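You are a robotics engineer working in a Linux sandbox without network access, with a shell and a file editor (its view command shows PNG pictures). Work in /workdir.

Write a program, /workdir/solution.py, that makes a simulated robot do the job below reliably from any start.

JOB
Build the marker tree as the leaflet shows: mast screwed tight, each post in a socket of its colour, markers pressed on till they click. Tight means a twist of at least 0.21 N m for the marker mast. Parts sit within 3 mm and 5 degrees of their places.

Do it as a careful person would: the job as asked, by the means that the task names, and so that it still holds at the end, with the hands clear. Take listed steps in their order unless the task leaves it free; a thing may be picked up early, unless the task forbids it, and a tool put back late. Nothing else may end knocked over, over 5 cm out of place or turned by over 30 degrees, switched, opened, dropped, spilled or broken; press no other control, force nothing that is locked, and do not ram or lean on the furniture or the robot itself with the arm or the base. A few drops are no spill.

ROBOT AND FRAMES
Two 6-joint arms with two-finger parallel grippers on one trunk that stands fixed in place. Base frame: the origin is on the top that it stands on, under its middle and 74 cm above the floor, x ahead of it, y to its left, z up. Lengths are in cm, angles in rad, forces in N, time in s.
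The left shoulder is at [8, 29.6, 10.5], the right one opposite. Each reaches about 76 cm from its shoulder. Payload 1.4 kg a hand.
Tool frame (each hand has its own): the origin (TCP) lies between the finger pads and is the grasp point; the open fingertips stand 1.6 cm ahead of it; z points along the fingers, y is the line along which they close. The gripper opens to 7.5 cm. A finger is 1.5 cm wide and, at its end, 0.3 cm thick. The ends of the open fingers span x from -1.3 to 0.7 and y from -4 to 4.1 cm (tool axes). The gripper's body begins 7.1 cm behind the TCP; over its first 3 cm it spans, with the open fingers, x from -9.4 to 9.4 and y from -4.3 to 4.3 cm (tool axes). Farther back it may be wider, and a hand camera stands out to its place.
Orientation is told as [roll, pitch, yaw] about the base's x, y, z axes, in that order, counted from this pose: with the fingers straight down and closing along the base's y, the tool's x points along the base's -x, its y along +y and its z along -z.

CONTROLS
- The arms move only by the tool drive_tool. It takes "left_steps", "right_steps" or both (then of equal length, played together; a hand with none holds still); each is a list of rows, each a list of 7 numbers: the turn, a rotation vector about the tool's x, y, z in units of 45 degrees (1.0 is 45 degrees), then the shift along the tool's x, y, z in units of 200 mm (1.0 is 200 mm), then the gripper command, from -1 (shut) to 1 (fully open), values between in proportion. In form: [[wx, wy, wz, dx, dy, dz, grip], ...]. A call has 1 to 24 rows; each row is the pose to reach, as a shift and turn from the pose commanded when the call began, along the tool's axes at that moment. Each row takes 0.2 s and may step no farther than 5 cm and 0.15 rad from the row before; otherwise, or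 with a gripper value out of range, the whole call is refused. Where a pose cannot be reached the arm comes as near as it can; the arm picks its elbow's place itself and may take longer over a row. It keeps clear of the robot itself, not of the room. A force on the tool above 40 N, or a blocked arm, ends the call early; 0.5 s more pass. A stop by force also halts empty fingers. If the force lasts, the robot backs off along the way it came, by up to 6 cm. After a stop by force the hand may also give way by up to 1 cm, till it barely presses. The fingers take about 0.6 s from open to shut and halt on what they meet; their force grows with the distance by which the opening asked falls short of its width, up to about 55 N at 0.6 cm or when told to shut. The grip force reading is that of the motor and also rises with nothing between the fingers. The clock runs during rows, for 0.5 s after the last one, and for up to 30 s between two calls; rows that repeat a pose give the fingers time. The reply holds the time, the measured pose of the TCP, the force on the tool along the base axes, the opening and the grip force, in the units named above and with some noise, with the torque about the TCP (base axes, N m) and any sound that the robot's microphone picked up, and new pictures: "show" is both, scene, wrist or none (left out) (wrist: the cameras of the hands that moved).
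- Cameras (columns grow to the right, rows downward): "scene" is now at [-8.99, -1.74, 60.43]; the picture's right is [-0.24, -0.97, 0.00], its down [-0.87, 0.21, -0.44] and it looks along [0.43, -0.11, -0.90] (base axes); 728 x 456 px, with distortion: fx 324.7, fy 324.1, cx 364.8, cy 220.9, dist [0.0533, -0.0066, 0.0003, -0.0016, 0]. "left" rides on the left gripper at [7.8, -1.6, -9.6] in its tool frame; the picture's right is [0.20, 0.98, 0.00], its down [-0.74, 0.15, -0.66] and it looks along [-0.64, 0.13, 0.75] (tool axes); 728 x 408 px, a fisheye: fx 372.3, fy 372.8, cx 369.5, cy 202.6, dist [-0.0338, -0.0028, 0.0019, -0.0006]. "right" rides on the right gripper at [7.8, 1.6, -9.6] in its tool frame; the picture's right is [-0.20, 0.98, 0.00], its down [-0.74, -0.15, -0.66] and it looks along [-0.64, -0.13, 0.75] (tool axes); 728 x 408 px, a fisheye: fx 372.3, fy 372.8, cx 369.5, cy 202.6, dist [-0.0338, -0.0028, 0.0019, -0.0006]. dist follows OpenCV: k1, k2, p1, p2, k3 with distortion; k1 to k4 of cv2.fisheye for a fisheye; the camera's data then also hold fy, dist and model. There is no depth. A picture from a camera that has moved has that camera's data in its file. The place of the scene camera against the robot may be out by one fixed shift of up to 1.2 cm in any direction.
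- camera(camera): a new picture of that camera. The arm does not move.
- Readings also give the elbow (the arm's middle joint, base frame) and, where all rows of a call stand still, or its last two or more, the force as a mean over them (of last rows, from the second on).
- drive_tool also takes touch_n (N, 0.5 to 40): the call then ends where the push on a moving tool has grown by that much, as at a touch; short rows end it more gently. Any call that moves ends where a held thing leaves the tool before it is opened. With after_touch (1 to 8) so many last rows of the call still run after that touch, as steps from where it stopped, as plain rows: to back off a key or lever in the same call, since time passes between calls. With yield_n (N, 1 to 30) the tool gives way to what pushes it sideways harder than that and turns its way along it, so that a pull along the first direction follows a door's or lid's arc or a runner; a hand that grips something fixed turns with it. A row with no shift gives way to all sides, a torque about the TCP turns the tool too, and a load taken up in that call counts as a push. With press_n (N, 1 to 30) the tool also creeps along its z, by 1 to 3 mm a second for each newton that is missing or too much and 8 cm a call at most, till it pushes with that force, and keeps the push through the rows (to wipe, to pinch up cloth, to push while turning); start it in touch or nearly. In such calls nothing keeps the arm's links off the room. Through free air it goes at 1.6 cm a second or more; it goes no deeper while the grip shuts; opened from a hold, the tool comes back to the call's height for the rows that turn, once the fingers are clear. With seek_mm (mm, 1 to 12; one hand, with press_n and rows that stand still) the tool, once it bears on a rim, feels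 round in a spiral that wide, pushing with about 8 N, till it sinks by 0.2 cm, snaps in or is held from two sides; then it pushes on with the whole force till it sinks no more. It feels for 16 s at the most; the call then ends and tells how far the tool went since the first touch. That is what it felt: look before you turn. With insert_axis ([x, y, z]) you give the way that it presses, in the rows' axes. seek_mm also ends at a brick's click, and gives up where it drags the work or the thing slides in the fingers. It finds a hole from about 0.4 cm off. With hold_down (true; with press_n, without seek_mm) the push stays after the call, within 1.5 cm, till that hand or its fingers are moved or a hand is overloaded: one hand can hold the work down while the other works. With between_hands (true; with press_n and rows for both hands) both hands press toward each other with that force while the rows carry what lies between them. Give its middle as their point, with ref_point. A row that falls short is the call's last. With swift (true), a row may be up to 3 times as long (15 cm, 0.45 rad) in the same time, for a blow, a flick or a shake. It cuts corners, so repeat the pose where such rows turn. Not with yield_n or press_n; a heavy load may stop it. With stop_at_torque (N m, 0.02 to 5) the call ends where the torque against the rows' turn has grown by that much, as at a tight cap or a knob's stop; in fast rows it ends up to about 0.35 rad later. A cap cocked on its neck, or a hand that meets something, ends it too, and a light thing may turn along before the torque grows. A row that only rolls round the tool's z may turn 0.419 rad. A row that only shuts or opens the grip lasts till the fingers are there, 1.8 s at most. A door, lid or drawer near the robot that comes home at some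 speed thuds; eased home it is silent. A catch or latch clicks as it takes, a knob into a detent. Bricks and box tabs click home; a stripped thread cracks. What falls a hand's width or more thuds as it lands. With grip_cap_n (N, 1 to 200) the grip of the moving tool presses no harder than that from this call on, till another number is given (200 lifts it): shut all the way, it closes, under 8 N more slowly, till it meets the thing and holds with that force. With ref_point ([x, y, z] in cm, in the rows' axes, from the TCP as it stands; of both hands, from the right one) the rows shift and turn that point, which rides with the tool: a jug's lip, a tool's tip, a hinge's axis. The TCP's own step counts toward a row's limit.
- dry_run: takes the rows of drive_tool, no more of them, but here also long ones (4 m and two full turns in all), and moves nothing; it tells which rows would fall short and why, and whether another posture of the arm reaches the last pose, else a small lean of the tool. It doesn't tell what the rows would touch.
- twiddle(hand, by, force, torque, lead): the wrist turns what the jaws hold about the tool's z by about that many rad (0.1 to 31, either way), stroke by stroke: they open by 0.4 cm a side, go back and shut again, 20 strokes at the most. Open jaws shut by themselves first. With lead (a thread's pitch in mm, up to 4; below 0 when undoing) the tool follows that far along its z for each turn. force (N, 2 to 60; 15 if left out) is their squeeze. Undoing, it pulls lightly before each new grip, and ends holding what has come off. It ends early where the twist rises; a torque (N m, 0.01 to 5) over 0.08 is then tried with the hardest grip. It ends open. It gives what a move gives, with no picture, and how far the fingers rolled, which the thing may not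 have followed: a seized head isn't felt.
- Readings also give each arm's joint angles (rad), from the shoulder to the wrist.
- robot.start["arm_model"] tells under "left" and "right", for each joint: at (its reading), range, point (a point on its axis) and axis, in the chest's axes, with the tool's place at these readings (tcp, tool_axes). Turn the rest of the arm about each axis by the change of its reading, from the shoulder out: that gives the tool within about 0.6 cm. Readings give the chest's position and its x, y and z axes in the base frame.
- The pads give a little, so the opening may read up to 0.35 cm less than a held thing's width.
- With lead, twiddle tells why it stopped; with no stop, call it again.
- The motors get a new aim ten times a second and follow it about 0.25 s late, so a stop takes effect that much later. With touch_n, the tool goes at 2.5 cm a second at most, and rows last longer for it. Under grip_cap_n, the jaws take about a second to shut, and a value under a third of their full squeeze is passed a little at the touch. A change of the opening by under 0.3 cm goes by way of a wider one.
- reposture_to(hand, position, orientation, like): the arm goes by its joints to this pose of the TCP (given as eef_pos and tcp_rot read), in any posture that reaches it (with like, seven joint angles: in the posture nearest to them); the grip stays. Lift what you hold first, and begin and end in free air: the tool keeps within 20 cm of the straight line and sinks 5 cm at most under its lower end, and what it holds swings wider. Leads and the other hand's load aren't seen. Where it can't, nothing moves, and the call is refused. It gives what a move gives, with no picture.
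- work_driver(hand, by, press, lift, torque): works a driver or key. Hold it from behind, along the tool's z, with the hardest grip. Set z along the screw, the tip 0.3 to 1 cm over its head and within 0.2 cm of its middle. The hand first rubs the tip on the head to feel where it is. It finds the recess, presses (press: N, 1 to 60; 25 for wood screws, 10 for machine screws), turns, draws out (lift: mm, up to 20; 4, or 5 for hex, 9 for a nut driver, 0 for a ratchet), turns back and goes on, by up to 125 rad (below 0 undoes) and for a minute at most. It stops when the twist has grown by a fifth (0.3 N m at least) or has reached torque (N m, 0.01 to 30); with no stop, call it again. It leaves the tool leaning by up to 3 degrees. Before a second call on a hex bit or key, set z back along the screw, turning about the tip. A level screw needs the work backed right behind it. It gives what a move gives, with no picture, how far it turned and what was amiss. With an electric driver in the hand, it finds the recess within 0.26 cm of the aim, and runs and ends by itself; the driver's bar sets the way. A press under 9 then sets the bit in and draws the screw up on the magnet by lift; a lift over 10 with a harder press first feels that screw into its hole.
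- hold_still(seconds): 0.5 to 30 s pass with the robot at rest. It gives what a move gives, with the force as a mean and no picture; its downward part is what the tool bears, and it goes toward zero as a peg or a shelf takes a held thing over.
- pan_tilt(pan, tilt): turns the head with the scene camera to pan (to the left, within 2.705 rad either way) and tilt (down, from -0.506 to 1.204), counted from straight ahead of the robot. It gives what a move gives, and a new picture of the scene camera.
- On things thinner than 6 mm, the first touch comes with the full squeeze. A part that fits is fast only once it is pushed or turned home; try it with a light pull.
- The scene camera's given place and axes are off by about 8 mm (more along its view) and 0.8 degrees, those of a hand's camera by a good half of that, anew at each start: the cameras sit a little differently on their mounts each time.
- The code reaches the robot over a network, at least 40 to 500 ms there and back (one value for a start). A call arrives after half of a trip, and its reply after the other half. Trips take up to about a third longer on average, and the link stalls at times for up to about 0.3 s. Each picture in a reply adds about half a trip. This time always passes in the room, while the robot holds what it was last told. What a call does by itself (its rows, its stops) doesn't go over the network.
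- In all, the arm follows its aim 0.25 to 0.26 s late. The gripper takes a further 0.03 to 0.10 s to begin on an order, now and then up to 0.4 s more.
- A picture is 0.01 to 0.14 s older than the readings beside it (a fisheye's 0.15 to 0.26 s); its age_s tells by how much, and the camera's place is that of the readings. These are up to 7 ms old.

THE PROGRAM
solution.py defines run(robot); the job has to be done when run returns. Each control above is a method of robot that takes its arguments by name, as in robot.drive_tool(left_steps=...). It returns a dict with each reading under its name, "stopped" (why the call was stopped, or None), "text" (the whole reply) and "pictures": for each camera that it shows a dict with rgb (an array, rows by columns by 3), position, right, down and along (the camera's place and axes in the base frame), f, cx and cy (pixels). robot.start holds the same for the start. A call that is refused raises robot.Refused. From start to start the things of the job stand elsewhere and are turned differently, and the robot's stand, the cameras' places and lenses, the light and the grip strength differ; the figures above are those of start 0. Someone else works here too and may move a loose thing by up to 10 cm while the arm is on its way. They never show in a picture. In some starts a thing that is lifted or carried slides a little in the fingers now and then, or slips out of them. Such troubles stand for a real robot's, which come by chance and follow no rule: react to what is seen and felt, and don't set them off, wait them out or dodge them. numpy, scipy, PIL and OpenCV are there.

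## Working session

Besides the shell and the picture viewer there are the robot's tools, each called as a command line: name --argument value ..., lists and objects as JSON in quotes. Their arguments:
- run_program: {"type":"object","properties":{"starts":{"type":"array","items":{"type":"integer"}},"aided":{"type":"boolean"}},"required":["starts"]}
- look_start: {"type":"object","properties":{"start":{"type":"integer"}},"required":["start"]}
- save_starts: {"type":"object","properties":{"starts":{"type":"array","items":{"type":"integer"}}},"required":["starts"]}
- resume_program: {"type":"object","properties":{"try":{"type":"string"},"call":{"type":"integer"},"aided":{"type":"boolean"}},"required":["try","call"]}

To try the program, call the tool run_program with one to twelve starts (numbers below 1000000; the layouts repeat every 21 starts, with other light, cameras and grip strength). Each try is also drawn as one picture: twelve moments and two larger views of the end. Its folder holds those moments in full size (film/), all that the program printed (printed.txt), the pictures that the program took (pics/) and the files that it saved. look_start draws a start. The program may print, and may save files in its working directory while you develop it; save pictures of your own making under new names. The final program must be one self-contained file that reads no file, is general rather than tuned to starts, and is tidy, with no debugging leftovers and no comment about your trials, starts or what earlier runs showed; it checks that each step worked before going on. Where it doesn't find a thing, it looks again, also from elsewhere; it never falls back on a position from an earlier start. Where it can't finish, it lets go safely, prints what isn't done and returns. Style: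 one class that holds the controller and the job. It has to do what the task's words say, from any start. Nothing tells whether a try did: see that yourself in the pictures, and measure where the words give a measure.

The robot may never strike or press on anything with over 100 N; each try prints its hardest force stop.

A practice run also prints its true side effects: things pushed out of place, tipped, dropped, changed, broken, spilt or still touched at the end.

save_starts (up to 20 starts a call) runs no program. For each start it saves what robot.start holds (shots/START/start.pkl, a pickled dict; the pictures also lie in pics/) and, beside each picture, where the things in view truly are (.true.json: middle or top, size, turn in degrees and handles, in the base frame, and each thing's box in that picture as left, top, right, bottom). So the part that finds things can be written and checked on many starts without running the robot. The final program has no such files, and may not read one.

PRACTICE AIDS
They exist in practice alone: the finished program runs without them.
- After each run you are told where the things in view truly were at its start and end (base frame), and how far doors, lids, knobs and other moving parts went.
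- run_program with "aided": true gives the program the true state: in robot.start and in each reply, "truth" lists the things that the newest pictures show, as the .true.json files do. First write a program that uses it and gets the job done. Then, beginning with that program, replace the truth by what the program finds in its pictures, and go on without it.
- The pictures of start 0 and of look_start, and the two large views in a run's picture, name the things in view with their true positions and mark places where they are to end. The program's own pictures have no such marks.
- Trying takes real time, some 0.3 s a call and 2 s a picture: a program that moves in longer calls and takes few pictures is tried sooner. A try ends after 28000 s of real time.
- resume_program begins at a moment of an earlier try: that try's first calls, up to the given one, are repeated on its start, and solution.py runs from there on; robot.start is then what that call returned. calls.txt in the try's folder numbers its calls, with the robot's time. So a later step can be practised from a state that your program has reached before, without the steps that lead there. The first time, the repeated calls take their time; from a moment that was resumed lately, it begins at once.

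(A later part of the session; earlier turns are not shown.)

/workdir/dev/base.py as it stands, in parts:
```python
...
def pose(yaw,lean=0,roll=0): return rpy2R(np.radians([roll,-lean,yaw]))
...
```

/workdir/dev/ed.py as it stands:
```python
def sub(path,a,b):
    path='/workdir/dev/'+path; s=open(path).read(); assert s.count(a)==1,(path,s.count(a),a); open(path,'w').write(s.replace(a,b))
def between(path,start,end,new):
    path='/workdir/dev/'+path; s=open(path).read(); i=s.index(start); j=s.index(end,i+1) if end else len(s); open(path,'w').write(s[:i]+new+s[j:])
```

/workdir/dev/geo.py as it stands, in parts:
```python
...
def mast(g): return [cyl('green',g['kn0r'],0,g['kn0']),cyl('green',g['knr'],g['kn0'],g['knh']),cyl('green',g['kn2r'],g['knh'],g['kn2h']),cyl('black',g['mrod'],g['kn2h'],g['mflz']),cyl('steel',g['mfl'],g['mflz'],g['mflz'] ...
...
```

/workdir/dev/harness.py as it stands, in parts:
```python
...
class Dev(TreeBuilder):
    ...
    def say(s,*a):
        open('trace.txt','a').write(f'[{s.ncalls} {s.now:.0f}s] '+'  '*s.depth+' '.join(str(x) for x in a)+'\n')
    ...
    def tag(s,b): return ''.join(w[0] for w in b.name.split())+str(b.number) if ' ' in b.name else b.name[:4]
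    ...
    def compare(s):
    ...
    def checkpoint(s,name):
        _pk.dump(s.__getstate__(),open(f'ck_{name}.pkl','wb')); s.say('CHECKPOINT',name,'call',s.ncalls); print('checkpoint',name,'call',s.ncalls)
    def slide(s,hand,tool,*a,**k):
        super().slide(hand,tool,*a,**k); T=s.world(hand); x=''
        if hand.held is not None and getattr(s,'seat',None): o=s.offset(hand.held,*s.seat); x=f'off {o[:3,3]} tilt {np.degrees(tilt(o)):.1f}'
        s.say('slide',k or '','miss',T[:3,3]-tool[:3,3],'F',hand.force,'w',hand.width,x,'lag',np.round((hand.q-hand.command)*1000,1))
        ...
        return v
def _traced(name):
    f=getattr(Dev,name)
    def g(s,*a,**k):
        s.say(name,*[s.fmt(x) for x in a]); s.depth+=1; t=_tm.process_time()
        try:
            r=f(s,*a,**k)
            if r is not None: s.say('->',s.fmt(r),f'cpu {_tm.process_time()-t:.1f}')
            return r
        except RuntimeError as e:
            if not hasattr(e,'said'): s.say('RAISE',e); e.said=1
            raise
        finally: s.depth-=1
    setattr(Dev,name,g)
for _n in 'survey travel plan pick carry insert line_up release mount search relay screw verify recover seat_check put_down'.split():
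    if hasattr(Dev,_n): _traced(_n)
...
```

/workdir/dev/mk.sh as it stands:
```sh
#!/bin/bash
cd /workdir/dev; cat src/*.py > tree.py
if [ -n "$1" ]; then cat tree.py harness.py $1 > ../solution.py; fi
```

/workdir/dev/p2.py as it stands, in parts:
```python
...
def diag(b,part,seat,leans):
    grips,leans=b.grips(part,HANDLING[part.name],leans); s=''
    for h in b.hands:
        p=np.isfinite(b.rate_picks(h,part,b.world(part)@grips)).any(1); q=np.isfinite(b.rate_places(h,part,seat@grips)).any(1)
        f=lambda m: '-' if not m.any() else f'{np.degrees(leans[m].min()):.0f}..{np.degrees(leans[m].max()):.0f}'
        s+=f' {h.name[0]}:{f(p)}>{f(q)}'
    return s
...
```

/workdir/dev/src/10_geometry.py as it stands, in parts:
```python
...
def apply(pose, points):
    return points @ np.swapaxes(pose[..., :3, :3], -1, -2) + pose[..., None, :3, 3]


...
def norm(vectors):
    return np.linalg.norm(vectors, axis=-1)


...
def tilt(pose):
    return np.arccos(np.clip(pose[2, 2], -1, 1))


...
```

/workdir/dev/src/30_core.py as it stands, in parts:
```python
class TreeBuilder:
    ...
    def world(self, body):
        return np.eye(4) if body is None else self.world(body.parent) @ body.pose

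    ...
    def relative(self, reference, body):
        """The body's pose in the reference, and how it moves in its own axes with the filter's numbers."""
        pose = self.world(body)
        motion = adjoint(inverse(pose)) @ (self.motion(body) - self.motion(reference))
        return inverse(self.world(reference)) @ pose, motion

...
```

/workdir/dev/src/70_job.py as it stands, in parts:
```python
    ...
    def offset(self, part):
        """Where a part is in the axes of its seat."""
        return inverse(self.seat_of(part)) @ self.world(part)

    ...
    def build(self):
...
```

```bash
cd /workdir/dev; cat src/70_job.py
```

```text
    # ------------------------------------------------------------ choosing grips

    def grips(self, part, how, leans, rolls=0.0, yaws=YAWS):
        """Tool poses in the part's axes, by way of holding and by turn about its axis."""
        ways = lift(how.height) @ spin(rolls + 0 * leans, AHEAD) @ spin(-leans, LEFT) @ DOWN
        if part is self.spider:
            arms = spin(ARM_ANGLES)[:, None] @ frame((3.5, 0, 0), [(0, 0, 0), (0, 0, np.pi)])
            grips = (arms.reshape(-1, 4, 4) @ ways[:, None]).reshape(-1, 1, 4, 4)
        else:
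            grips = spin(yaws) @ ways[:, None]
        pose = self.world(part)
        if part in self.markers and tilt(pose) > 0.5:
            return grips @ frame((-0.05, 0, -1.05))
        shallow = how.height - how.lowest < 0.6 or tilt(pose) > 0.5
        aside = np.clip(0.2 + 0.8 * (pose @ grips)[..., 2, 0], -0.25, 0.3) if shallow else np.full(grips.shape[:2], 0.2)
        grips = grips @ frame(aside[..., None] * AHEAD)
        tips = grid((-0.53, 0.64), np.array([-1, 1]) * (how.opening / 2 + 0.28), FINGER_TIP)
        depths = [(level - apply(tools, tips)[..., 2].min(-1)) / np.maximum(-tools[..., 2, 2], 0.3)
                  for tools, level in ((grips, how.lowest), (pose @ grips, self.ground(pose[:3, 3]) + 0.15))]
        return grips @ lift(-np.clip(np.maximum(*depths), 0.2, 1.3))

    def lifted(self, part, tools):
        """Where the tool goes first once it holds a part."""
        return lift(2.2) @ tools if part is self.spider or part in self.posts else tools @ lift(-2.2)

    def rate_picks(self, hand, part, tools):
        steps = [tools, tools @ lift(-2.2), tools @ lift(-HOVER), self.lifted(part, tools)]
        return self.rate(hand, np.stack(steps, -3), HANDLING[part.name].opening, [part])

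    def rate_places(self, hand, part, tools, rise):
        steps = [tools, lift(rise / 2) @ tools, lift(rise) @ tools, tools @ lift(-3)]
        known, part.known = part.known, False
        cost = self.rate(hand, np.stack(steps, -3), HANDLING[part.name].opening)
        part.known = known
        return cost

    def plan(self, part, direct, thorough=False):
        """The cheapest cost, hand and grip: either to take a part directly to its seat, or just to pick
        it up and stand it somewhere else."""
        how, draw = HANDLING[part.name], self.random.uniform
        leans, rolls, yaws = LEANS, 0.0, YAWS
        if thorough:
            leans, yaws = np.linspace(-1.15, 1.15, 46) + draw(-0.03, 0.03), np.linspace(-np.pi, np.pi, 73)[1:]
            rolls = draw(-0.25, 0.25, len(leans)) * (part in self.markers)
        if part in self.markers and tilt(self.world(part)) > 0.5:
            leans = np.linspace(-np.pi, np.pi, 240 if thorough else 90)
            rolls = draw(-0.35, 0.35, len(leans)) * thorough
        if direct and part is self.mast:
            leans, rolls = np.zeros(1), 0.0
        grips = self.grips(part, how, leans, rolls, yaws)
        awkward = np.repeat(((leans - 0.15) / 0.45) ** 2 + 10 * np.square(rolls), len(grips) // len(leans))
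        best = Record(cost=np.inf, direct=direct)
        for hand in self.hands:
            picks = self.rate_picks(hand, part, self.world(part) @ grips)
            costs = picks.min(1) + awkward
            usable = np.isfinite(costs)
            if direct and usable.any():
                tools = self.seat_of(part) @ grips[usable]
                costs[usable] += self.rate_places(hand, part, tools, how.travel + 1.8).min(1)
            way = costs.argmin()
            if costs[way] < best.cost:
                best = Record(cost=costs[way], direct=direct, hand=hand, grip=grips[way, picks[way].argmin()])
        return best

    def best_plan(self, part, direct=True):
        """A direct plan if there is a fair one; a marker that lies on its side is always stood up first."""
        direct = direct and not (part in self.markers and tilt(self.world(part)) > 0.5)
        plans = []
        for thorough in (False, True):
            plans += [self.plan(part, choice, thorough) for choice in {direct, False}]
            best = min(plans, key=lambda plan: plan.cost + 7 * (direct and not plan.direct))
            if best.cost < 7 and best.direct == direct:
                break
        if not np.isfinite(best.cost):
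            raise RuntimeError(f"no way to grasp the {part.name}")
        return best

    # ------------------------------------------------------------ picking up and putting down

    def approach(self, hand, part, how, grip):
        """Brings the open fingers near a part and makes sure that it is there."""
        self.set_opening(hand, how.opening)
        self.go(hand, self.joints_for(hand, self.world(part) @ grip @ lift(-HOVER)))
        axis = self.world(part)[:3, 2]
        if part.parent is None:
            self.loosen(part, [0.1, 0.1, 0, 0, 0, 0], frame(self.world(part)[:3, 3]))
        view = self.look(hand)
        if not self.shown(view, part, 0.5):
            if part.parent is not part.home:
                self.decoys.append(self.middle(part))
                self.lose(part)
                self.find(view, part)
            raise RuntimeError(f"the {part.name} isn't where it was")
        if self.world(part)[:3, 2] @ axis < 0.95:
            raise RuntimeError(f"the {part.name} lies otherwise than it seemed")

    def grasp(self, hand, part, how, grip):
        """Closes the fingers on a part with a grip given in its own axes."""
        self.approach(hand, part, how, grip)
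        axis = self.world(part)[:3, 2]
        self.slide(hand, self.world(part) @ grip @ lift(-1.2))
        self.settle(hand, self.world(part) @ grip @ lift(-0.5), 0.15)
        if not self.shown(self.look(hand), part, 0.4) or self.world(part)[:3, 2] @ axis < 0.95:
            raise RuntimeError(f"the {part.name} isn't between the fingers")
        self.settle(hand, self.world(part) @ grip, 0.09)
        self.set_opening(hand, 0)
        if not self.clasps(hand, how):
            raise RuntimeError(f"the fingers closed to {hand.width} cm on the {part.name}")

    @staticmethod
    def clasps(hand, how):
        return abs(hand.width - how.width + 0.1) < 0.35

    def pick(self, part, plan):
        hand = plan.hand
        self.grasp(hand, part, HANDLING[part.name], plan.grip)
        self.attach(part, hand)
        hand.held, hand.tries = part, 0 if plan.direct else INSERT_TRIES
        self.loosen(part, [0.04, 0.15, 0.02, 0.01, 0.01, 0.03 * (part is self.spider)], self.world(hand))
        self.slide(hand, self.lifted(part, self.world(hand)), 0.5)
        self.check_load(hand)

    def check_load(self, hand):
        """Looks at the held part, which may have slid in the fingers."""
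        part, view = hand.held, self.picture(hand.name)
        if not self.clasps(hand, HANDLING[part.name]):
            raise RuntimeError(f"the {part.name} has left the fingers")
        pads = self.world(hand) @ lift(0.7)
        before, beads = self.snapshot(), apply(part.pose, part.shape.beads[:, :3])
        self.loosen(part, [0.3, 0.02, 0.3, 0.01, 0.1, 0.01], pads)
        self.fit(view, part, 0.45)
        if norm(apply(part.pose, part.shape.beads[:, :3]) - beads).max() < 0.15:
            self.restore(before)
        self.loosen(part, [0.02, 0.01, 0.02, 0.002, 0.005, 0.002], pads)
        if not self.shown(self.see(view), part, 0.45):
            raise RuntimeError(f"the {part.name} can't be made out in the fingers")

    def let_go(self, hand):
        part, hand.held = hand.held, None
        self.set_opening(hand, HANDLING[part.name].opening)
        self.slide(hand, self.world(hand) @ lift(-3))

    def free_spots(self, hand, part):
        """Clear places on the table, the handiest first."""
        spots = self.cells[self.on_table & (self.inside_table(self.cells) > 10)]
        room = np.min([distance(solid, apply(inverse(self.world(body)), spots + UP))
                       for body in self.obstacles() for solid in body.shape.solids], 0)
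        centre = self.world(self.base)[:3, 3]
        room = np.minimum(room, norm(spots - centre) - 11) - (part.shape.radius if part is self.spider else 1.5)
        nearer = min(self.hands, key=lambda arm: norm(arm.home[:3, 3] - centre))
        strain = sum(np.maximum(abs(norm(spots - arm.home[:3, 3]) - 32) - 7, 0) for arm in (hand, nearer))
        cost = strain / 4 + np.maximum(9 - room, 0) + norm(spots - self.middle(part)) / 30
        chosen = []
        for spot in spots[np.argsort(cost)][np.sort(cost) < 14]:
            if all(norm(spot - other) > 5 for other in chosen):
                chosen.append(spot)
        return chosen[:15]

    def put_down(self, hand):
        """Stands the held part where it can be taken to its seat from. A marker that can't be stood up
        at once is laid down, turned as far as can be."""
        part, best = hand.held, (np.inf, None)
        slants = np.array([0, 0.15, -0.15, 1.25, -1.25, 1.5, -1.5, 1.8, -1.8] if part in self.markers else [0])
        upright = inverse(part.pose)[:3, :3]
        tools = spin(YAWS)[:, None] @ block_diag(upright, 1) @ spin(slants, LEFT)
        poses = tools @ part.pose
        tools = frame(np.concatenate([-poses[..., :2, 3], -underside(part.shape, poses)[..., None]], -1)) @ tools
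        for spot in self.free_spots(hand, part):
            costs = self.rate_places(hand, part, frame(spot) @ tools, 2) + 8 * abs(slants)
            if costs.min() > best[0] or not np.isfinite(costs.min()):
                continue
            tool, before = frame(spot) @ tools.reshape(-1, 4, 4)[costs.argmin()], self.snapshot()
            self.put(part, None, self.rest_of(part, tool @ part.pose), np.zeros(6))
            onward = min(self.plan(part, tilt(part.pose) < 0.5).cost, 30)
            self.restore(before)
            best = min(best, (costs.min() + onward, tool), key=lambda pair: pair[0])
            if best[0] < 4:
                break
        if best[1] is None:
            raise RuntimeError(f"no place to put the {part.name} down")
        self.go(hand, self.joints_for(hand, lift(2) @ best[1]))
        self.settle(hand, lift(0.6) @ best[1], 0.3)
        self.slide(hand, best[1], 0.15, push=3.5)
        pose = self.rest_of(part, self.world(part))
        self.lose(part)
        self.lay(part, pose, 0.3, 0.1)
        self.let_go(hand)
        self.look(hand)

    def rest_of(self, part, pose):
        """The pose in which a part that is let go at this one comes to rest."""
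        if tilt(pose) > 0.5:
            rest = spin(np.arctan2(pose[1, 2], pose[0, 2])) @ spin(tilt(pose), LEFT)
        else:
            rest = spin(np.arctan2(pose[1, 0], pose[0, 0]))
        place = (apply(pose, part.shape.centre) - apply(rest, part.shape.centre))[0] * [1, 1, 0]
        return frame(place + (self.ground(place) - underside(part.shape, rest)) * UP) @ rest

    # ------------------------------------------------------------ mounting

    def seat_of(self, part):
        return self.world(part.home) @ part.seat

    def offset(self, part):
        """Where a part is in the axes of its seat."""
        return inverse(self.seat_of(part)) @ self.world(part)

    def tool_over(self, hand, gap):
        """The tool pose that holds the hand's part straight over its seat."""
        part, seat = hand.held, self.seat_of(hand.held) @ lift(gap)
        if part is not self.spider:
            now = self.world(part)
            seat[:3, :3] = (swing(now[:3, 2], seat[:3, 2]) @ now)[:3, :3]
        return seat @ inverse(part.pose)

    def carry(self, hand):
        """Takes the held part over its seat; False if it can't be mounted as it is held."""
        part = hand.held
        rise = HANDLING[part.name].travel + 1.8
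        turns = spin(np.zeros(1) if part is self.spider else np.arange(72) * np.pi / 36)
        tools = self.seat_of(part) @ turns @ inverse(part.pose)
        cost = self.rate_places(hand, part, tools, rise)
        if cost.min() > 25:
            return False
        self.go(hand, self.joints_for(hand, lift(rise) @ tools[cost.argmin()]))
        return True

    def line_up(self, hand, gap):
        part = hand.held
        for _ in range(4):
            self.settle(hand, self.tool_over(hand, gap), 0.06, part.pose[:3, 3])
            self.check_load(hand)
            offset = self.offset(part)
            if norm(offset[:2, 3]) < 0.08 and tilt(offset) < 0.02:
                break

    def insert(self, hand):
        """Pushes the held part onto its seat. Raises RuntimeError unless it is seen or heard to go home."""
        part, how = hand.held, HANDLING[hand.held.name]
        self.check_load(hand)
        self.sounds = ""
        for attempt in range(3):
            self.line_up(hand, how.travel + 0.35)
            aside = frame(self.random.normal(size=3) * [0.05, 0.05, 0] * min(attempt, 1))
            self.slide(hand, aside @ self.tool_over(hand, how.travel - 0.3), 0.12, shake=0.006)
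            sunk = self.offset(part)[2, 3] < how.travel - 0.15
            if not sunk:
                self.slide(hand, aside @ self.tool_over(hand, how.travel), 0.12, push=min(how.push, 4), shake=0.012)
                sunk = self.offset(part)[2, 3] < how.travel - 0.15
            if sunk or part is self.mast:
                self.slide(hand, self.tool_over(hand, 0), 0.25, push=how.push / 2)
                self.slide(hand, self.tool_over(hand, 0), 0.25, push=how.push)
                if self.gone_home(hand):
                    return
            self.slide(hand, self.tool_over(hand, how.travel + 0.8), 0.25)
        raise RuntimeError(f"the {part.name} doesn't go onto its seat")

    def gone_home(self, hand):
        part = hand.held
        if part in self.markers:
            return "snap" in self.sounds or "click" in self.sounds
        self.check_load(hand)
        offset = self.offset(part)
        return offset[2, 3] < 0.25 and norm(offset[:2, 3]) < 0.25

    def mount(self, part):
        """Takes a part to its seat from wherever it is, by way of the table if one grip won't do."""
        for _ in range(8):
            if part.parent is part.home:
                break
            if not part.known:
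                self.search([part])
            if part.parent not in self.hands:
                self.pick(part, self.best_plan(part))
            hand = part.parent
            hand.tries += 1
            if hand.tries > INSERT_TRIES or not self.carry(hand):
                self.put_down(hand)
                continue
            self.insert(hand)
            if part is self.mast:
                self.screw(hand)
                continue
            self.slide(hand, self.world(hand), 0.2)
            self.put(part, part.home, part.seat, [0.04, 0.04, 0.15, 0.012, 0.012, 0.01 * (part is self.spider)])
            self.let_go(hand)
        else:
            raise RuntimeError(f"the {part.name} can't be brought to its seat")
        self.confirm(part)

    def confirm(self, part):
        """Makes sure by sight that a part sits on its seat."""
        hand, tried = min(self.hands, key=lambda arm: norm(self.world(arm)[:3, 3] - self.middle(part))), []
        view, scores = self.picture(hand.name), []
        for _ in range(4):
            if view is not None:
                scores.append(self.see(view).scores.get(part.number, 0))
                if scores[-1] > 0.55:
                    return
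            view = self.take_best_view(self.hands, self.middle(part)[None], np.ones(1), tried)
        if max(scores) < 0.4:
            self.lose(part)
            raise RuntimeError(f"the {part.name} isn't on its seat")

    # ------------------------------------------------------------ screwing the mast

    def around_mast(self, grip, yaws):
        return self.world(self.base) @ lift(self.mast.pose[2, 3]) @ spin(yaws) @ grip

    def turn(self, hand, grip, first, last, push=0.0, step=0.14, **options):
        """Turns the tool about the mast from one yaw of a grip to another."""
        self.sync(hand)
        yaws = np.linspace(first, last, int(abs(last - first) / step) + 2)[1:]
        postures = self.joints_for(hand, self.around_mast(grip, yaws))
        return self.play(hand, [q + self.pushing(hand, q, -push * UP) for q in postures], **options)

    def sweep(self, hand, grip, opening):
        """The highest and the lowest yaw to which a grip can be turned about the mast from yaw zero."""
        ends = []
        for way in (1, -1):
            yaws = way * np.arange(0, 4.5, 0.05)
            costs = self.rate(hand, self.around_mast(grip, yaws)[:, None], opening, [self.mast])
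            ends.append(yaws[max(np.argmax(np.r_[costs[1:] > 12, True]) - 1, 0)])
        return ends

    def screw(self, hand):
        """Spins the held mast down its stud, stroke by stroke, until it is snug."""
        mast, how = self.mast, HANDLING["mast"]
        grip = inverse(self.seat_of(mast)) @ self.tool_over(hand, 0)
        self.put(mast, self.base, mast.seat, [0.03, 0.03, 0.1, 0.01, 0.01, 0])
        hand.held = None
        first, last = self.sweep(hand, grip, 2.2)
        self.turn(hand, grip, 0, first, push=2)
        turned = 0
        while turned < 2.5 * THREAD_TURNS and first - last > 1:
            free = self.turn(hand, grip, first, last, push=3, stop_at_torque=0.15)
            yaw = twist(inverse(self.around_mast(np.eye(4), 0)) @ self.world(hand) @ inverse(grip))[5]
            yaw = last if free else last - 0.5 + (yaw - last + 0.5) % (2 * np.pi)
            turned += max(first - yaw, 1)
            self.set_opening(hand, 2.2)
            self.loosen(mast, [0.01, 0.01, 0.08, 0.005, 0.005, 0])
            self.look(hand)
            left = mast.pose[2, 3] - MAST_LEVEL
            if left < 0.15 and (not free or turned > 1.4 * THREAD_TURNS):
                break
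            self.turn(hand, grip, yaw, first)
            self.set_opening(hand, 0)
            if not self.clasps(hand, how) or left > 0.42 and turned > 0.6 * THREAD_TURNS:
                self.attach(mast, hand)
                hand.held = mast
                raise RuntimeError("the mast's thread doesn't catch")
        self.set_opening(hand, how.opening)
        self.slide(hand, self.world(hand) @ lift(-3))

    def tighten(self):
        """Turns the mast by its hub, with as many grips as it takes, until the twist is high enough."""
        mast, how = self.mast, HANDLING["hub"]
        grips = self.grips(mast, how, np.radians([-30, -24, -18, 18, 26]))
        tools = self.world(mast) @ grips
        steps = np.stack([tools @ lift(-HOVER), tools @ lift(-2.2), *(np.roll(tools, n, 1) for n in range(6))], 2)
        for attempt in range(10):
            costs = np.array([[self.rate(hand, steps[:, :, :count], how.opening, [mast]) + 8 - count
                               for count in (8, 6, 4)] for hand in self.hands]).min(1)
            if not np.isfinite(costs.min()):
                raise RuntimeError("no room to grasp the mast's hub")
            arm, way, yaw = np.unravel_index(costs.argmin(), costs.shape)
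            hand = self.hands[arm]
            self.grasp(hand, mast, how, grips[way, yaw])
            torque = self.wrench(hand, inverse(lift(mast.pose[2, 3])) @ mast.pose @ grips[way, yaw], how.opening)
            self.set_opening(hand, how.opening)
            self.slide(hand, self.world(hand) @ lift(-3))
            if torque > max(TIGHTENING - 0.04 * attempt, TIGHT + 0.08):
                return
        raise RuntimeError("the mast doesn't get tight")

    def wrench(self, hand, grip, opening):
        """Turns the grasped hub in small steps as far as there is room; gives the twist that was reached."""
        torques, reached = [0, 0], 0
        for yaw in np.arange(0, max(self.sweep(hand, grip, opening)[1], -1.8), -0.06):
            self.turn(hand, grip, yaw, yaw - 0.06, step=0.02)
            torques.append(hand.torque[2])
            reached = max(reached, np.median(torques[-3:]))
            if reached > TIGHTENING:
                break
        self.slide(hand, self.world(hand))
        return reached

    # ------------------------------------------------------------ the job

    def assign_seats(self):
        """Gives each part its seat, and lists the parts in the leaflet's order, the low ones of a kind first."""
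        along = (inverse(self.world(self.base)) @ self.world(self.rack))[:2, 0]
        key = spin(np.round(np.arctan2(along[1], along[0]) / (np.pi / 2)) * np.pi / 2)
        length = {post.number: POST_LENGTH[colour] for post, colour in zip(self.posts, COLOURS)}
        posts = sorted(self.posts, key=lambda post: length[post.number])
        small = sorted(self.small, key=lambda marker: norm(self.middle(marker) - self.middle(self.base)))
        seats = [(self.spider, self.base, lift(SPIDER_LEVEL) @ key), (self.collar, self.base, lift(COLLAR_LEVEL)),
                 (self.mast, self.base, lift(THREAD_START)), (self.large, self.mast, lift(MAST_LENGTH - PIN_LENGTH))]
        seats += [(post, self.spider, frame((*socket, SOCKET_DEPTH))) for post, socket in zip(self.posts, SOCKETS)]
        seats += [(marker, post, lift(length[post.number] - PIN_LENGTH)) for marker, post in zip(small, posts)]
        for part, home, seat in seats:
            part.home, part.seat = home, seat
        self.parts = [self.spider, self.collar, self.mast, *posts, *small, self.large]

    def in_the_way(self, part):
        """Whether a loose part would hinder the spider, or be hard to grasp beside the growing tree."""
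        if part.parent is not None or norm((self.middle(part) - self.middle(self.base))[:2]) > 18:
            return False
        before, cost = self.snapshot(), self.plan(part, False).cost
        for earlier in self.parts[:self.parts.index(part)]:
            self.put(earlier, earlier.home, earlier.seat, np.zeros(6))
        spider, own = (self.moved_beads(self.world(body), body.shape.beads) for body in (self.spider, part))
        under = np.min(cdist(spider[:, :2], own[:, :2]) - spider[:, 3:] - own[:, 3]) < 0.8
        hard = self.plan(part, False).cost > cost + 2.5
        self.restore(before)
        return under or hard

    def clear_away(self, part):
        if not part.known:
            self.search([part])
        if part.parent is None and self.in_the_way(part):
            self.pick(part, self.best_plan(part, direct=False))
        if part.parent in self.hands:
            self.put_down(part.parent)

    def recover(self):
        """After a hitch: takes note of a part that has left the fingers, and backs the last hand off."""
        hand, posture = self.aim
        self.barred.append((hand, posture))
        part = hand.held
        if part is not None and not self.clasps(hand, HANDLING[part.name]):
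            self.lose(part)
            hand.held = None
        if hand.held is None and hand.opening == 0:
            self.set_opening(hand, min(hand.width + 1.8, 7.5))
        tool = self.world(hand)
        if tool[2, 3] < 17:
            self.slide(hand, tool @ lift(-2.5) if hand.held is None else lift(2.5) @ tool, 0.4)

    def persist(self, step, *arguments):
        """Tries a step again and again, each time from the state that the last try left."""
        self.barred = []
        for tries_left in range(TRIES, -1, -1):
            try:
                return step(*arguments)
            except RuntimeError:
                with suppress(RuntimeError):
                    self.recover()
                if not tries_left:
                    raise

    def withdraw(self):
        """Puts down whatever is still held and takes both hands away from the tree."""
        for hand in self.hands:
            with suppress(RuntimeError):
                if hand.held is not None:
                    self.put_down(hand)
            with suppress(RuntimeError):
                self.set_opening(hand, max(hand.opening, 3.5))
                self.park(hand)

    def build(self):
        done = []
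        try:
            self.wake()
            self.persist(self.survey)
            self.assign_seats()
            for part in self.parts[1:]:
                with suppress(RuntimeError):
                    self.persist(self.clear_away, part)
            for part in self.parts:
                self.persist(self.mount, part)
                if part is self.mast:
                    self.persist(self.tighten)
                done.append(part)
            print("The marker tree is built.")
        except RuntimeError as error:
            print(f"Stopped: {error}. Not done:", ", ".join(part.name for part in self.parts if part not in done))
        self.withdraw()


def run(robot):
    TreeBuilder(robot).build()
```

```bash
cd /workdir/dev; cat ed.py dbg.py v.py p1.py x10.py; python - <<'E'
from ed import *
between('harness.py',"    def slide(s,hand,tool,*a,**k):","def _traced(name):",'''    def off(s,hand):
        p=hand.held
        if p is None or not hasattr(p,'home'): return ''
        o=s.offset(p)
        if norm(o[:3,3])>8: return ''
        J=s.relative(p.home,p)[1]
        return f'off {o[:3,3]} tilt {np.degrees(tilt(o)):.1f} sd {np.sqrt(np.diag(J@s.cov@J.T))[:3]}'
    def slide(s,hand,tool,*a,**k):
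        super().slide(hand,tool,*a,**k); T=s.world(hand)
        s.say('slide',k or '','miss',T[:3,3]-tool[:3,3],'F',hand.force,'w',hand.width,s.off(hand))
    def turn(s,hand,grip,a,b,*r,**k):
        x=super().turn(hand,grip,a,b,*r,**k); s.say(f'turn {a:.2f} {b:.2f}',x,'F',hand.force,'T',hand.torque,'w',hand.width,'mast z',f'{s.mast.pose[2,3]:.2f}'); return x
    def check_load(s,hand):
        super().check_load(hand); s.say('  held',hand.held.pose[:3,3],hand.held.pose[:3,2],s.off(hand))
    def plan(s,part,direct,thorough=False):
        t=_tm.process_time(); p=super().plan(part,direct,thorough); x=''
        if hasattr(p,'hand'): T=s.world(part)@p.grip; x=f'{p.hand.name} z {T[:3,2]} x {T[:3,0]}'
        s.say('plan',s.tag(part),'direct' if direct else 'relay','thorough'*thorough,f'{p.cost:.1f}',x,f'cpu {_tm.process_time()-t:.1f}'); return p
    def recover(s):
        s.hitches=getattr(s,'hitches',0)+1; return super().recover()
    def assign_seats(s):
        super().assign_seats(); print('survey',f'{s.now:.0f}s',s.compare()); s.checkpoint('survey')
    def persist(s,step,*a):
        r=super().persist(step,*a)
        if step.__name__ in ('mount','tighten'): s.checkpoint(s.tag(a[0]) if a else 'tight')
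        return r
    def go_on(s,stop=None):
        try:
            for part in s.parts:
                if part.parent is not part.home: s.persist(s.mount,part)
                if part is s.mast and not _os.environ.get('TIGHT') and not any(p.parent is p.home for p in s.posts): s.persist(s.tighten)
                if s.tag(part)==stop: break
        except RuntimeError as e: print('Stopped',e)
        s.withdraw()
    def withdraw(s):
        super().withdraw(); print(f'end {s.now:.0f}s calls {s.ncalls} pics {s.npic} hitches',getattr(s,'hitches',0))
''')
sub('harness.py',"s.say('CHECKPOINT',name,'call',s.ncalls); print('checkpoint',name,'call',s.ncalls)","s.say('CHECKPOINT',name,'call',s.ncalls)")
sub('harness.py',"'survey travel plan pick carry insert line_up release mount search relay screw verify recover seat_check put_down'","'survey travel grasp pick carry insert line_up let_go mount search screw tighten wrench sweep confirm recover put_down clear_away withdraw'")
sub('harness.py',"    setattr(Dev,name,g)","    g.__name__=name; setattr(Dev,name,g)")
sub('harness.py',"s.say('RAISE',e); e.said=1","s.say('RAISE',e); e.said=1; print(f'[{s.ncalls}] {name}:',e)")
E
cat > x11.py <<'E'
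def run(robot):
    d=Dev(robot)
    try: d.build()
    except Exception: _tb.print_exc(); d.say(_tb.format_exc()); d.checkpoint('crash')
E
./mk.sh x11.py; cd ..; python -c "import solution"; grep -n "def between" -A8 dev/ed.py; grep -n "_traced" dev/harness.py
```

```text
def sub(path,a,b):
    path='/workdir/dev/'+path; s=open(path).read(); assert s.count(a)==1,(path,s.count(a),a); open(path,'w').write(s.replace(a,b))
def between(path,start,end,new):
    path='/workdir/dev/'+path; s=open(path).read(); i=s.index(start); j=s.index(end,i+1) if end else len(s); open(path,'w').write(s[:i]+new+s[j:])
import sys,pickle,time; sys.path.insert(0,'/workdir/dev')
from tree import *
np.set_printoptions(precision=3,suppress=True,linewidth=170)
def sheet(ims,cols,name='/workdir/dev/a.png'):
    ims=list(ims)
    while len(ims)%cols: ims.append(np.zeros_like(ims[0]))
    cv2.imwrite(name,np.vstack([np.hstack(ims[i:i+cols]) for i in range(0,len(ims),cols)])[...,::-1])
def draw(b,view,f=1,beads=False,roi=None,bodies=None):
    im=cv2.resize(view.image.clip(0,255).astype(np.uint8),None,fx=f,fy=f,interpolation=cv2.INTER_CUBIC)
    for body in (bodies if bodies is not None else b.bodies):
        if body.shape is not None and body.known:
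            e=b.edges(view,body)
            if e is not None:
                for u in e.pixels: cv2.circle(im,tuple(int(x) for x in ((u+.5)*f-.5)*16),10,(255,0,255),-1,cv2.LINE_AA,4)
    if beads:
        back=inverse(b.world(view.camera))
        for h in b.hands:
            if h.camera is view.camera: continue
            B=np.vstack(b.arm_beads(h,h.q,h.width))
            for body in (b.stand,h.parent): B=np.vstack([B,b.moved_beads(b.world(body),body.shape.beads)]) if body is b.stand else B
            for x in B:
                c=apply(back,x[:3])[0]
                if c[2]>x[3]:
                    P=outline(ball('robot',x[3],c),np.zeros(3),0.01)[0]
                    if (unit(P)[:,2]>.35).all(): cv2.polylines(im,[(project(view.lens,P)*f).astype(np.int32)],True,(255,255,0),1,cv2.LINE_AA)
    return im if roi is None else im[int(roi[1]*f):int(roi[3]*f),int(roi[0]*f):int(roi[2]*f)]
def sd(b,ref,body):
    T,J=b.relative(ref,body); return np.sqrt(np.diag(J@b.cov@J.T))
def load(run,n):
    d,name,p=pickle.load(open(f'/workdir/runs/{run}/v/{n}.pkl','rb')); b=TreeBuilder.__new__(TreeBuilder); b.__dict__.update(d)
    for x in b.bodies:
        if x.name in SHAPES: x.shape=SHAPES[x.name]
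    p=dict(p); p['rgb']=cv2.imdecode(p['rgb'],1); return b,b.view_of(name,p)
def around(b,v,body,half=(90,60),f=4,dots=True):
    c=project(v.lens,apply(b.relative(v.camera,body)[0],body.shape.centre))[0]
    x=int(np.clip(c[0]-half[0],0,v.lens.size[0]-2*half[0])); y=int(np.clip(c[1]-half[1],0,v.lens.size[1]-2*half[1]))
    return draw(b,v,f,roi=(x,y,x+2*half[0],y+2*half[1]),bodies=None if dots else [])
def ck(run,name):
    b=TreeBuilder.__new__(TreeBuilder); b.__dict__.update(pickle.load(open(f'/workdir/runs/{run}/ck_{name}.pkl','rb'))); return b
# v.py run n[:part[:half]] ...   overlay after see
from dbg import *
ims=[]
for a in sys.argv[2:]:
    a=a.split(':'); b,v=load(sys.argv[1],a[0]); b.see(v); print(a,{b.bodies[i].name+str(i):int(s*99) for i,s in v.scores.items()})
    if len(a)==1: ims.append(cv2.resize(draw(b,v,2),(728,408),interpolation=cv2.INTER_AREA)); continue
    body=b.bodies[int(a[1])] if a[1].isdigit() else getattr(b,a[1]); h=int(a[2]) if len(a)>2 else 60
    ims.append(np.hstack([cv2.resize(around(b,v,body,(h,h*408//364),4,d),(364,408),interpolation=cv2.INTER_AREA) for d in (False,True)]))
sheet(ims,2)
from dbg import *
import glob
def scene(s):
    b=ck(glob.glob(f'/workdir/runs/0[12][90]_start{s}')[-1].split('/')[-1] if s!=1 else '020_start1','survey')
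    for x in b.bodies:
        if x.name in SHAPES: x.shape=SHAPES[x.name]
    return b
def top(b,S=3.6):
    im=np.full((int(120*S),int(140*S),3),60,np.uint8)
    P=lambda p:np.c_[(70-p[...,1].ravel())*S,(90-p[...,0].ravel())*S].astype(np.int32)
    cv2.fillPoly(im,[P(b.table_outline())],(88,113,132))
    for x in b.bodies:
        if x.shape is not None and x.known and x.name!='fingers':
            W=b.world(x)
            for so in x.shape.solids:
                pts=np.vstack([so.low,so.high]) if so.kind=='prism' else np.vstack([so.centre+ring(so.radius,z) for z in (-getattr(so,'half',0),getattr(so,'half',0))])
                cv2.fillPoly(im,[cv2.convexHull(P(apply(W,pts)))],{'grey':(255,255,255)}.get(so.material,MATERIALS[so.material] or (20,20,20)))
    return im
if __name__=='__main__':
    ims=[]
    for s in range(21):
        b=scene(s); im=top(b); cv2.putText(im,str(s),(5,25),0,.8,(255,255,0),2); ims.append(im[:,:])
        print(s,'base',b.world(b.base)[:2,3].round(1),'mast',b.world(b.mast)[:3,3].round(1),'tilt',np.degrees(tilt(b.world(b.mast))).round(),'block',b.block.known and b.world(b.block)[:2,3].round(1),'leaf',b.world(b.leaflet)[:2,3].round(1),np.degrees(twist(b.world(b.leaflet))[5]).round(), [(k[1],t['yaw']) for k,t in b.truths.items() if 'leaf' in k[0]])
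    sheet(ims[:12],4); sheet(ims[12:],4,'b.png')
def run(robot):
    d=restore(robot,'/workdir/runs/018_start1/ck_marker0.pkl'); h=d.hands[1]; rng=np.random.default_rng(1)
    try:
        d.slide(h,lift(3)@d.world(h))
        n=0
        while n<8:
            a=rng.uniform(-1.7,-.9); r=rng.uniform(22,50)
            T=frame((6+r*np.cos(a),-30+r*np.sin(a),rng.uniform(4,12)),(0,0,a+rng.uniform(-1.6,1.6)))@frame(turn=(0,-rng.uniform(-.2,.6),0))@DOWN
            if not np.isfinite(d.rate(h,np.array([[T,lift(3)@T,lift(-1)@T]]),3.4)[0]): continue
            n+=1; d.travel(h,d.joints_for(h,lift(3)@T)); out=[]
            for z in (2,1.3,.9,.65,.45,.3,.15,0,0,0):
                G=lift(z)@T; q=d.joints_for(h,G)+h.command-h.q
                d.play(h,h.command+ease(3)[:,None]*(q-h.command)); e=(d.world(h)[:3,3]-G[:3,3])*100
                out.append(f'{e[0]:3.0f},{e[1]:3.0f},{e[2]:3.0f}')
            print(f'{r:.0f}',' |'.join(out))
    except Exception: d.say(_tb.format_exc()); print(_tb.format_exc())
3:def between(path,start,end,new):
4-    path='/workdir/dev/'+path; s=open(path).read(); i=s.index(start); j=s.index(end,i+1) if end else len(s); open(path,'w').write(s[:i]+new+s[j:])
86:def _traced(name):
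100:    if hasattr(Dev,_n): _traced(_n)
```

run_program --starts '[2]' --aided true

```text
start 2: the program ran to its end; ended at 147 s after 51 calls; force stops 0; side effects: mk ball0 is still touched; picture: runs/022_start2/film.png
truly, at the start (base frame, cm): marker spider middle [22.9, -6.6, 1.0], turned -77.0 degrees; clamp collar middle [-5.3, -8.9, 0.5], turned -109.0 degrees; red post middle [42.2, -29.5, 3.5], turned -45.0 degrees; yellow post middle [49.2, -36.5, 4.5], turned -45.0 degrees; red post middle [52.6, -39.9, 3.5], turned -45.0 degrees; blue post middle [45.7, -33.0, 5.6], turned -45.0 degrees; marker mast middle [-12.3, -2.9, 5.4], turned -129.0 degrees; small marker middle [28.1, -28.0, 1.0], turned -70.0 degrees; small marker middle [29.4, -35.2, 1.0], turned 130.0 degrees; small marker middle [39.1, -14.7, 1.0], turned 138.0 degrees; small marker middle [49.8, -28.8, 1.0], turned -87.0 degrees; small marker middle [69.2, -30.8, 1.0], turned 34.0 degrees; small marker middle [34.0, -39.1, 1.0], turned -139.0 degrees; large marker middle [15.6, 9.1, 1.5], turned -167.0 degrees; leaflet middle [52.1, 5.5, 13.3], turned -52.0 degrees
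truly, at the end (base frame, cm): marker spider middle [22.9, -6.6, 1.0], turned -77.0 degrees; clamp collar middle [-5.3, -8.9, 0.5], turned -109.0 degrees; red post middle [42.2, -29.5, 3.5], turned -45.0 degrees; blue post middle [56.1, -43.4, 5.6], turned -45.0 degrees; yellow post middle [49.2, -36.5, 4.5], turned -45.0 degrees; red post middle [52.6, -39.9, 3.5], turned -45.0 degrees; blue post middle [45.7, -33.0, 5.6], turned -45.0 degrees; yellow post middle [59.6, -46.8, 4.5], turned -45.0 degrees; marker mast middle [-12.3, -2.9, 5.4], turned -129.0 degrees; small marker middle [27.5, -28.0, 3.1], turned -70.0 degrees; small marker middle [29.4, -35.2, 1.0], turned 130.0 degrees; small marker middle [39.1, -14.7, 1.0], turned 138.0 degrees; small marker middle [49.8, -28.8, 1.0], turned -87.0 degrees; small marker middle [69.2, -30.8, 1.0], turned 34.0 degrees; small marker middle [34.0, -39.1, 1.0], turned -139.0 degrees; large marker middle [15.6, 9.1, 1.5], turned -167.0 degrees
survey 115s leaf:2.9
Traceback (most recent call last):
  File "solution.py", line 2015, in run
    try: d.build()
         ~~~~~~~^^
  File "solution.py", line 1897, in build
    self.persist(self.clear_away, part)
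    ~~~~~~~~~~~~^^^^^^^^^^^^^^^^^^^^^^^
  File "solution.py", line 1983, in persist
    r=super().persist(step,*a)
  File "solution.py", line 1872, in persist
    return step(*arguments)
  File "solution.py", line 2001, in g
    r=f(s,*a,**k)
  File "solution.py", line 1851, in clear_away
    self.put_down(part.parent)
    ~~~~~~~~~~~~~^^^^^^^^^^^^^
  File "solution.py", line 2001, in g
    r=f(s,*a,**k)
  File "solution.py", line 1594, in put_down
    tools = frame(np.concatenate([-poses[..., :2, 3], -underside(part.shape, poses)[..., None]], -1)) @ tools
                                                       ~~~~~~~~~^^^^^^^^^^^^^^^^^^^
  File "solution.py", line 211, in underside
    lows.append(apply(poses, solid.centre)[..., 0, 2] - down)
                ~~~~~^^^^^^^^^^^^^^^^^^^^^
  File "solution.py", line 52, in apply
    return points @ np.swapaxes(pose[..., :3, :3], -1, -2) + pose[..., None, :3, 3]
           ~~~~~~~~~~~~~~~~~~~~~~~~~~~~~~~~~~~~~~~~~~~~~~~~^~~~~~~~~~~~~~~~~~~~~~~~
ValueError: operands could not be broadcast together with shapes (24,9,3) (24,9,1,3)
```

```bash
cd /workdir/dev; python - <<'E'
from ed import *
sub('src/10_geometry.py',"lows.append(apply(poses, solid.centre)[..., 0, 2] - down)","lows.append(poses[..., 2, :3] @ solid.centre + poses[..., 2, 3] - down)")
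E
./mk.sh x11.py; awk '/CHECKPOINT survey/{f=1} f' ../runs/022_start2/trace.txt | cut -c1-200 | head -90
```

```text
[39 115s] CHECKPOINT survey call 39
[39 115s] clear_away coll
[39 115s] clear_away mast
[39 115s] clear_away rp19
[39 115s] clear_away rp22
[39 115s] clear_away yp21
[39 115s] clear_away yp24
[39 115s] clear_away bp20
[39 115s] clear_away bp23
[39 115s] clear_away sm25
[39 115s]   plan sm25 relay  0.8 right z [ 0.19  0.08 -0.98] x [-0.9  -0.39 -0.21] cpu 0.1
[39 115s]   plan sm25 relay  2.3 right z [ 0.47  0.37 -0.8 ] x [-0.63 -0.5  -0.6 ] cpu 0.2
[39 115s]   plan sm25 relay  0.8 right z [ 0.19  0.08 -0.98] x [-0.9  -0.39 -0.21] cpu 0.1
[39 115s]   pick sm25 .
[39 115s]     grasp righ sm25 . [-0.37  0.1   1.9 ]
[40 117s]       travel left [ 0.4  -0.14  1.64  1.39  1.57  0.  ]
[42 128s]       travel righ [ 0.07 -0.17  2.22  0.97  1.51 -0.3 ]
[44 132s]       pic 18 right fing:94 base:60 rack:80 spid:97 rp22:88 bp23:80 yp24:58 sm25:99 sm27:91 sm28:95 sm29:93
[45 135s]       slide  miss [0.07 0.03 0.15] F [ 1.1 -0.3  0.9] w 3.4 
[46 138s]       slide {'shake': 0.008} miss [-0.01  0.02 -0.02] F [ 1.2 -0.3 -0.2] w 3.4 
[47 138s]       pic 19 right fing:92 base:57 rack:63 spid:98 bp23:94 yp24:70 sm25:75 sm28:93 sm29:94
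[48 143s]       slide {'shake': 0.008} miss [-0.05  0.02 -0.06] F [ 2.2  0.3 -1.4] w 3.4 
[50 147s]     slide  miss [-0.15  0.17 -0.16] F [1.3 0.3 0.2] w 1.74 
[51 147s]     pic 20 right sm25:88 fing:92 base:49 rack:76 spid:99 yp21:48 rp22:60 bp23:93 yp24:51 sm27:99 sm28:95 sm29:94
[51 147s]       held [-0.01  0.    1.89] [-0.21 -0.   -0.98] 
[51 147s]   put_down righ
[51 147s] Traceback (most recent call last):
  File "solution.py", line 2015, in run
    try: d.build()
         ~~~~~~~^^
  File "solution.py", line 1897, in build
    self.persist(self.clear_away, part)
    ~~~~~~~~~~~~^^^^^^^^^^^^^^^^^^^^^^^
  File "solution.py", line 1983, in persist
    r=super().persist(step,*a)
  File "solution.py", line 1872, in persist
    return step(*arguments)
  File "solution.py", line 2001, in g
    r=f(s,*a,**k)
  File "solution.py", line 1851, in clear_away
    self.put_down(part.parent)
    ~~~~~~~~~~~~~^^^^^^^^^^^^^
  File "solution.py", line 2001, in g
    r=f(s,*a,**k)
  File "solution.py", line 1594, in put_down
    tools = frame(np.concatenate([-poses[..., :2, 3], -underside(part.shape, poses)[..., None]], -1)) @ tools
                                                       ~~~~~~~~~^^^^^^^^^^^^^^^^^^^
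  File "solution.py", line 211, in underside
    lows.append(apply(poses, solid.centre)[..., 0, 2] - down)
                ~~~~~^^^^^^^^^^^^^^^^^^^^^
  File "solution.py", line 52, in apply
    return points @ np.swapaxes(pose[..., :3, :3], -1, -2) + pose[..., None, :3, 3]
           ~~~~~~~~~~~~~~~~~~~~~~~~~~~~~~~~~~~~~~~~~~~~~~~~^~~~~~~~~~~~~~~~~~~~~~~~
ValueError: operands could not be broadcast together with shapes (24,9,3) (24,9,1,3) 

[51 147s] CHECKPOINT crash call 51
```

run_program --starts '[2]' --aided true

```text
start 2: the program ran to its end; ended at 533 s after 163 calls; force stops 0; side effects: none; picture: runs/023_start2/film.png
truly, at the start (base frame, cm): marker spider middle [22.9, -6.6, 1.0], turned -77.0 degrees; clamp collar middle [-5.3, -8.9, 0.5], turned -109.0 degrees; red post middle [42.2, -29.5, 3.5], turned -45.0 degrees; yellow post middle [49.2, -36.5, 4.5], turned -45.0 degrees; red post middle [52.6, -39.9, 3.5], turned -45.0 degrees; blue post middle [45.7, -33.0, 5.6], turned -45.0 degrees; marker mast middle [-12.3, -2.9, 5.4], turned -129.0 degrees; small marker middle [28.1, -28.0, 1.0], turned -70.0 degrees; small marker middle [29.4, -35.2, 1.0], turned 130.0 degrees; small marker middle [39.1, -14.7, 1.0], turned 138.0 degrees; small marker middle [49.8, -28.8, 1.0], turned -87.0 degrees; small marker middle [69.2, -30.8, 1.0], turned 34.0 degrees; small marker middle [34.0, -39.1, 1.0], turned -139.0 degrees; large marker middle [15.6, 9.1, 1.5], turned -167.0 degrees; leaflet middle [52.1, 5.5, 13.3], turned -52.0 degrees
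truly, at the end (base frame, cm): marker spider middle [32.0, -22.3, 3.4], turned -45.0 degrees; clamp collar middle [31.3, -21.7, 4.1], turned -171.0 degrees; red post middle [42.2, -29.5, 3.5], turned -45.0 degrees; blue post middle [56.1, -43.4, 5.6], turned -45.0 degrees; yellow post middle [49.2, -36.5, 4.5], turned -45.0 degrees; red post middle [52.6, -39.9, 3.5], turned -45.0 degrees; blue post middle [45.7, -33.0, 5.6], turned -45.0 degrees; yellow post middle [59.6, -46.8, 4.5], turned -45.0 degrees; marker mast middle [-17.3, 0.5, 5.4], turned -170.0 degrees; small marker middle [29.6, -50.3, 1.0], turned -116.0 degrees; small marker middle [29.4, -35.2, 1.0], turned 130.0 degrees; small marker middle [39.1, -14.7, 1.0], turned 138.0 degrees; small marker middle [49.8, -28.8, 1.0], turned -87.0 degrees; small marker middle [69.2, -30.8, 1.0], turned 34.0 degrees; small marker middle [34.0, -39.1, 1.0], turned -139.0 degrees; large marker middle [15.6, 9.1, 1.5], turned -167.0 degrees
survey 176s 
[126] travel: no free way for the left arm
[137] travel: no free way for the left arm
[138] travel: no free way for the left arm
[139] travel: no free way for the left arm
[140] travel: no free way for the left arm
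[141] travel: no free way for the left arm
[142] travel: no free way for the left arm
[142] travel: no free way for the left arm
[144] travel: the left arm stopped short: out of reach
[156] travel: no free way for the right arm
[156] travel: no free way for the right arm
[158] travel: the left arm stopped short: out of reach
[161] travel: no free way for the right arm
Stopped: no free way for the right arm. Not done: mast, red post, red post, yellow post, yellow post, blue post, blue post, small marker, small marker, small marker, small marker, small marker, small marker, large marker
end 532s calls 163 pics 47 hitches 13
```

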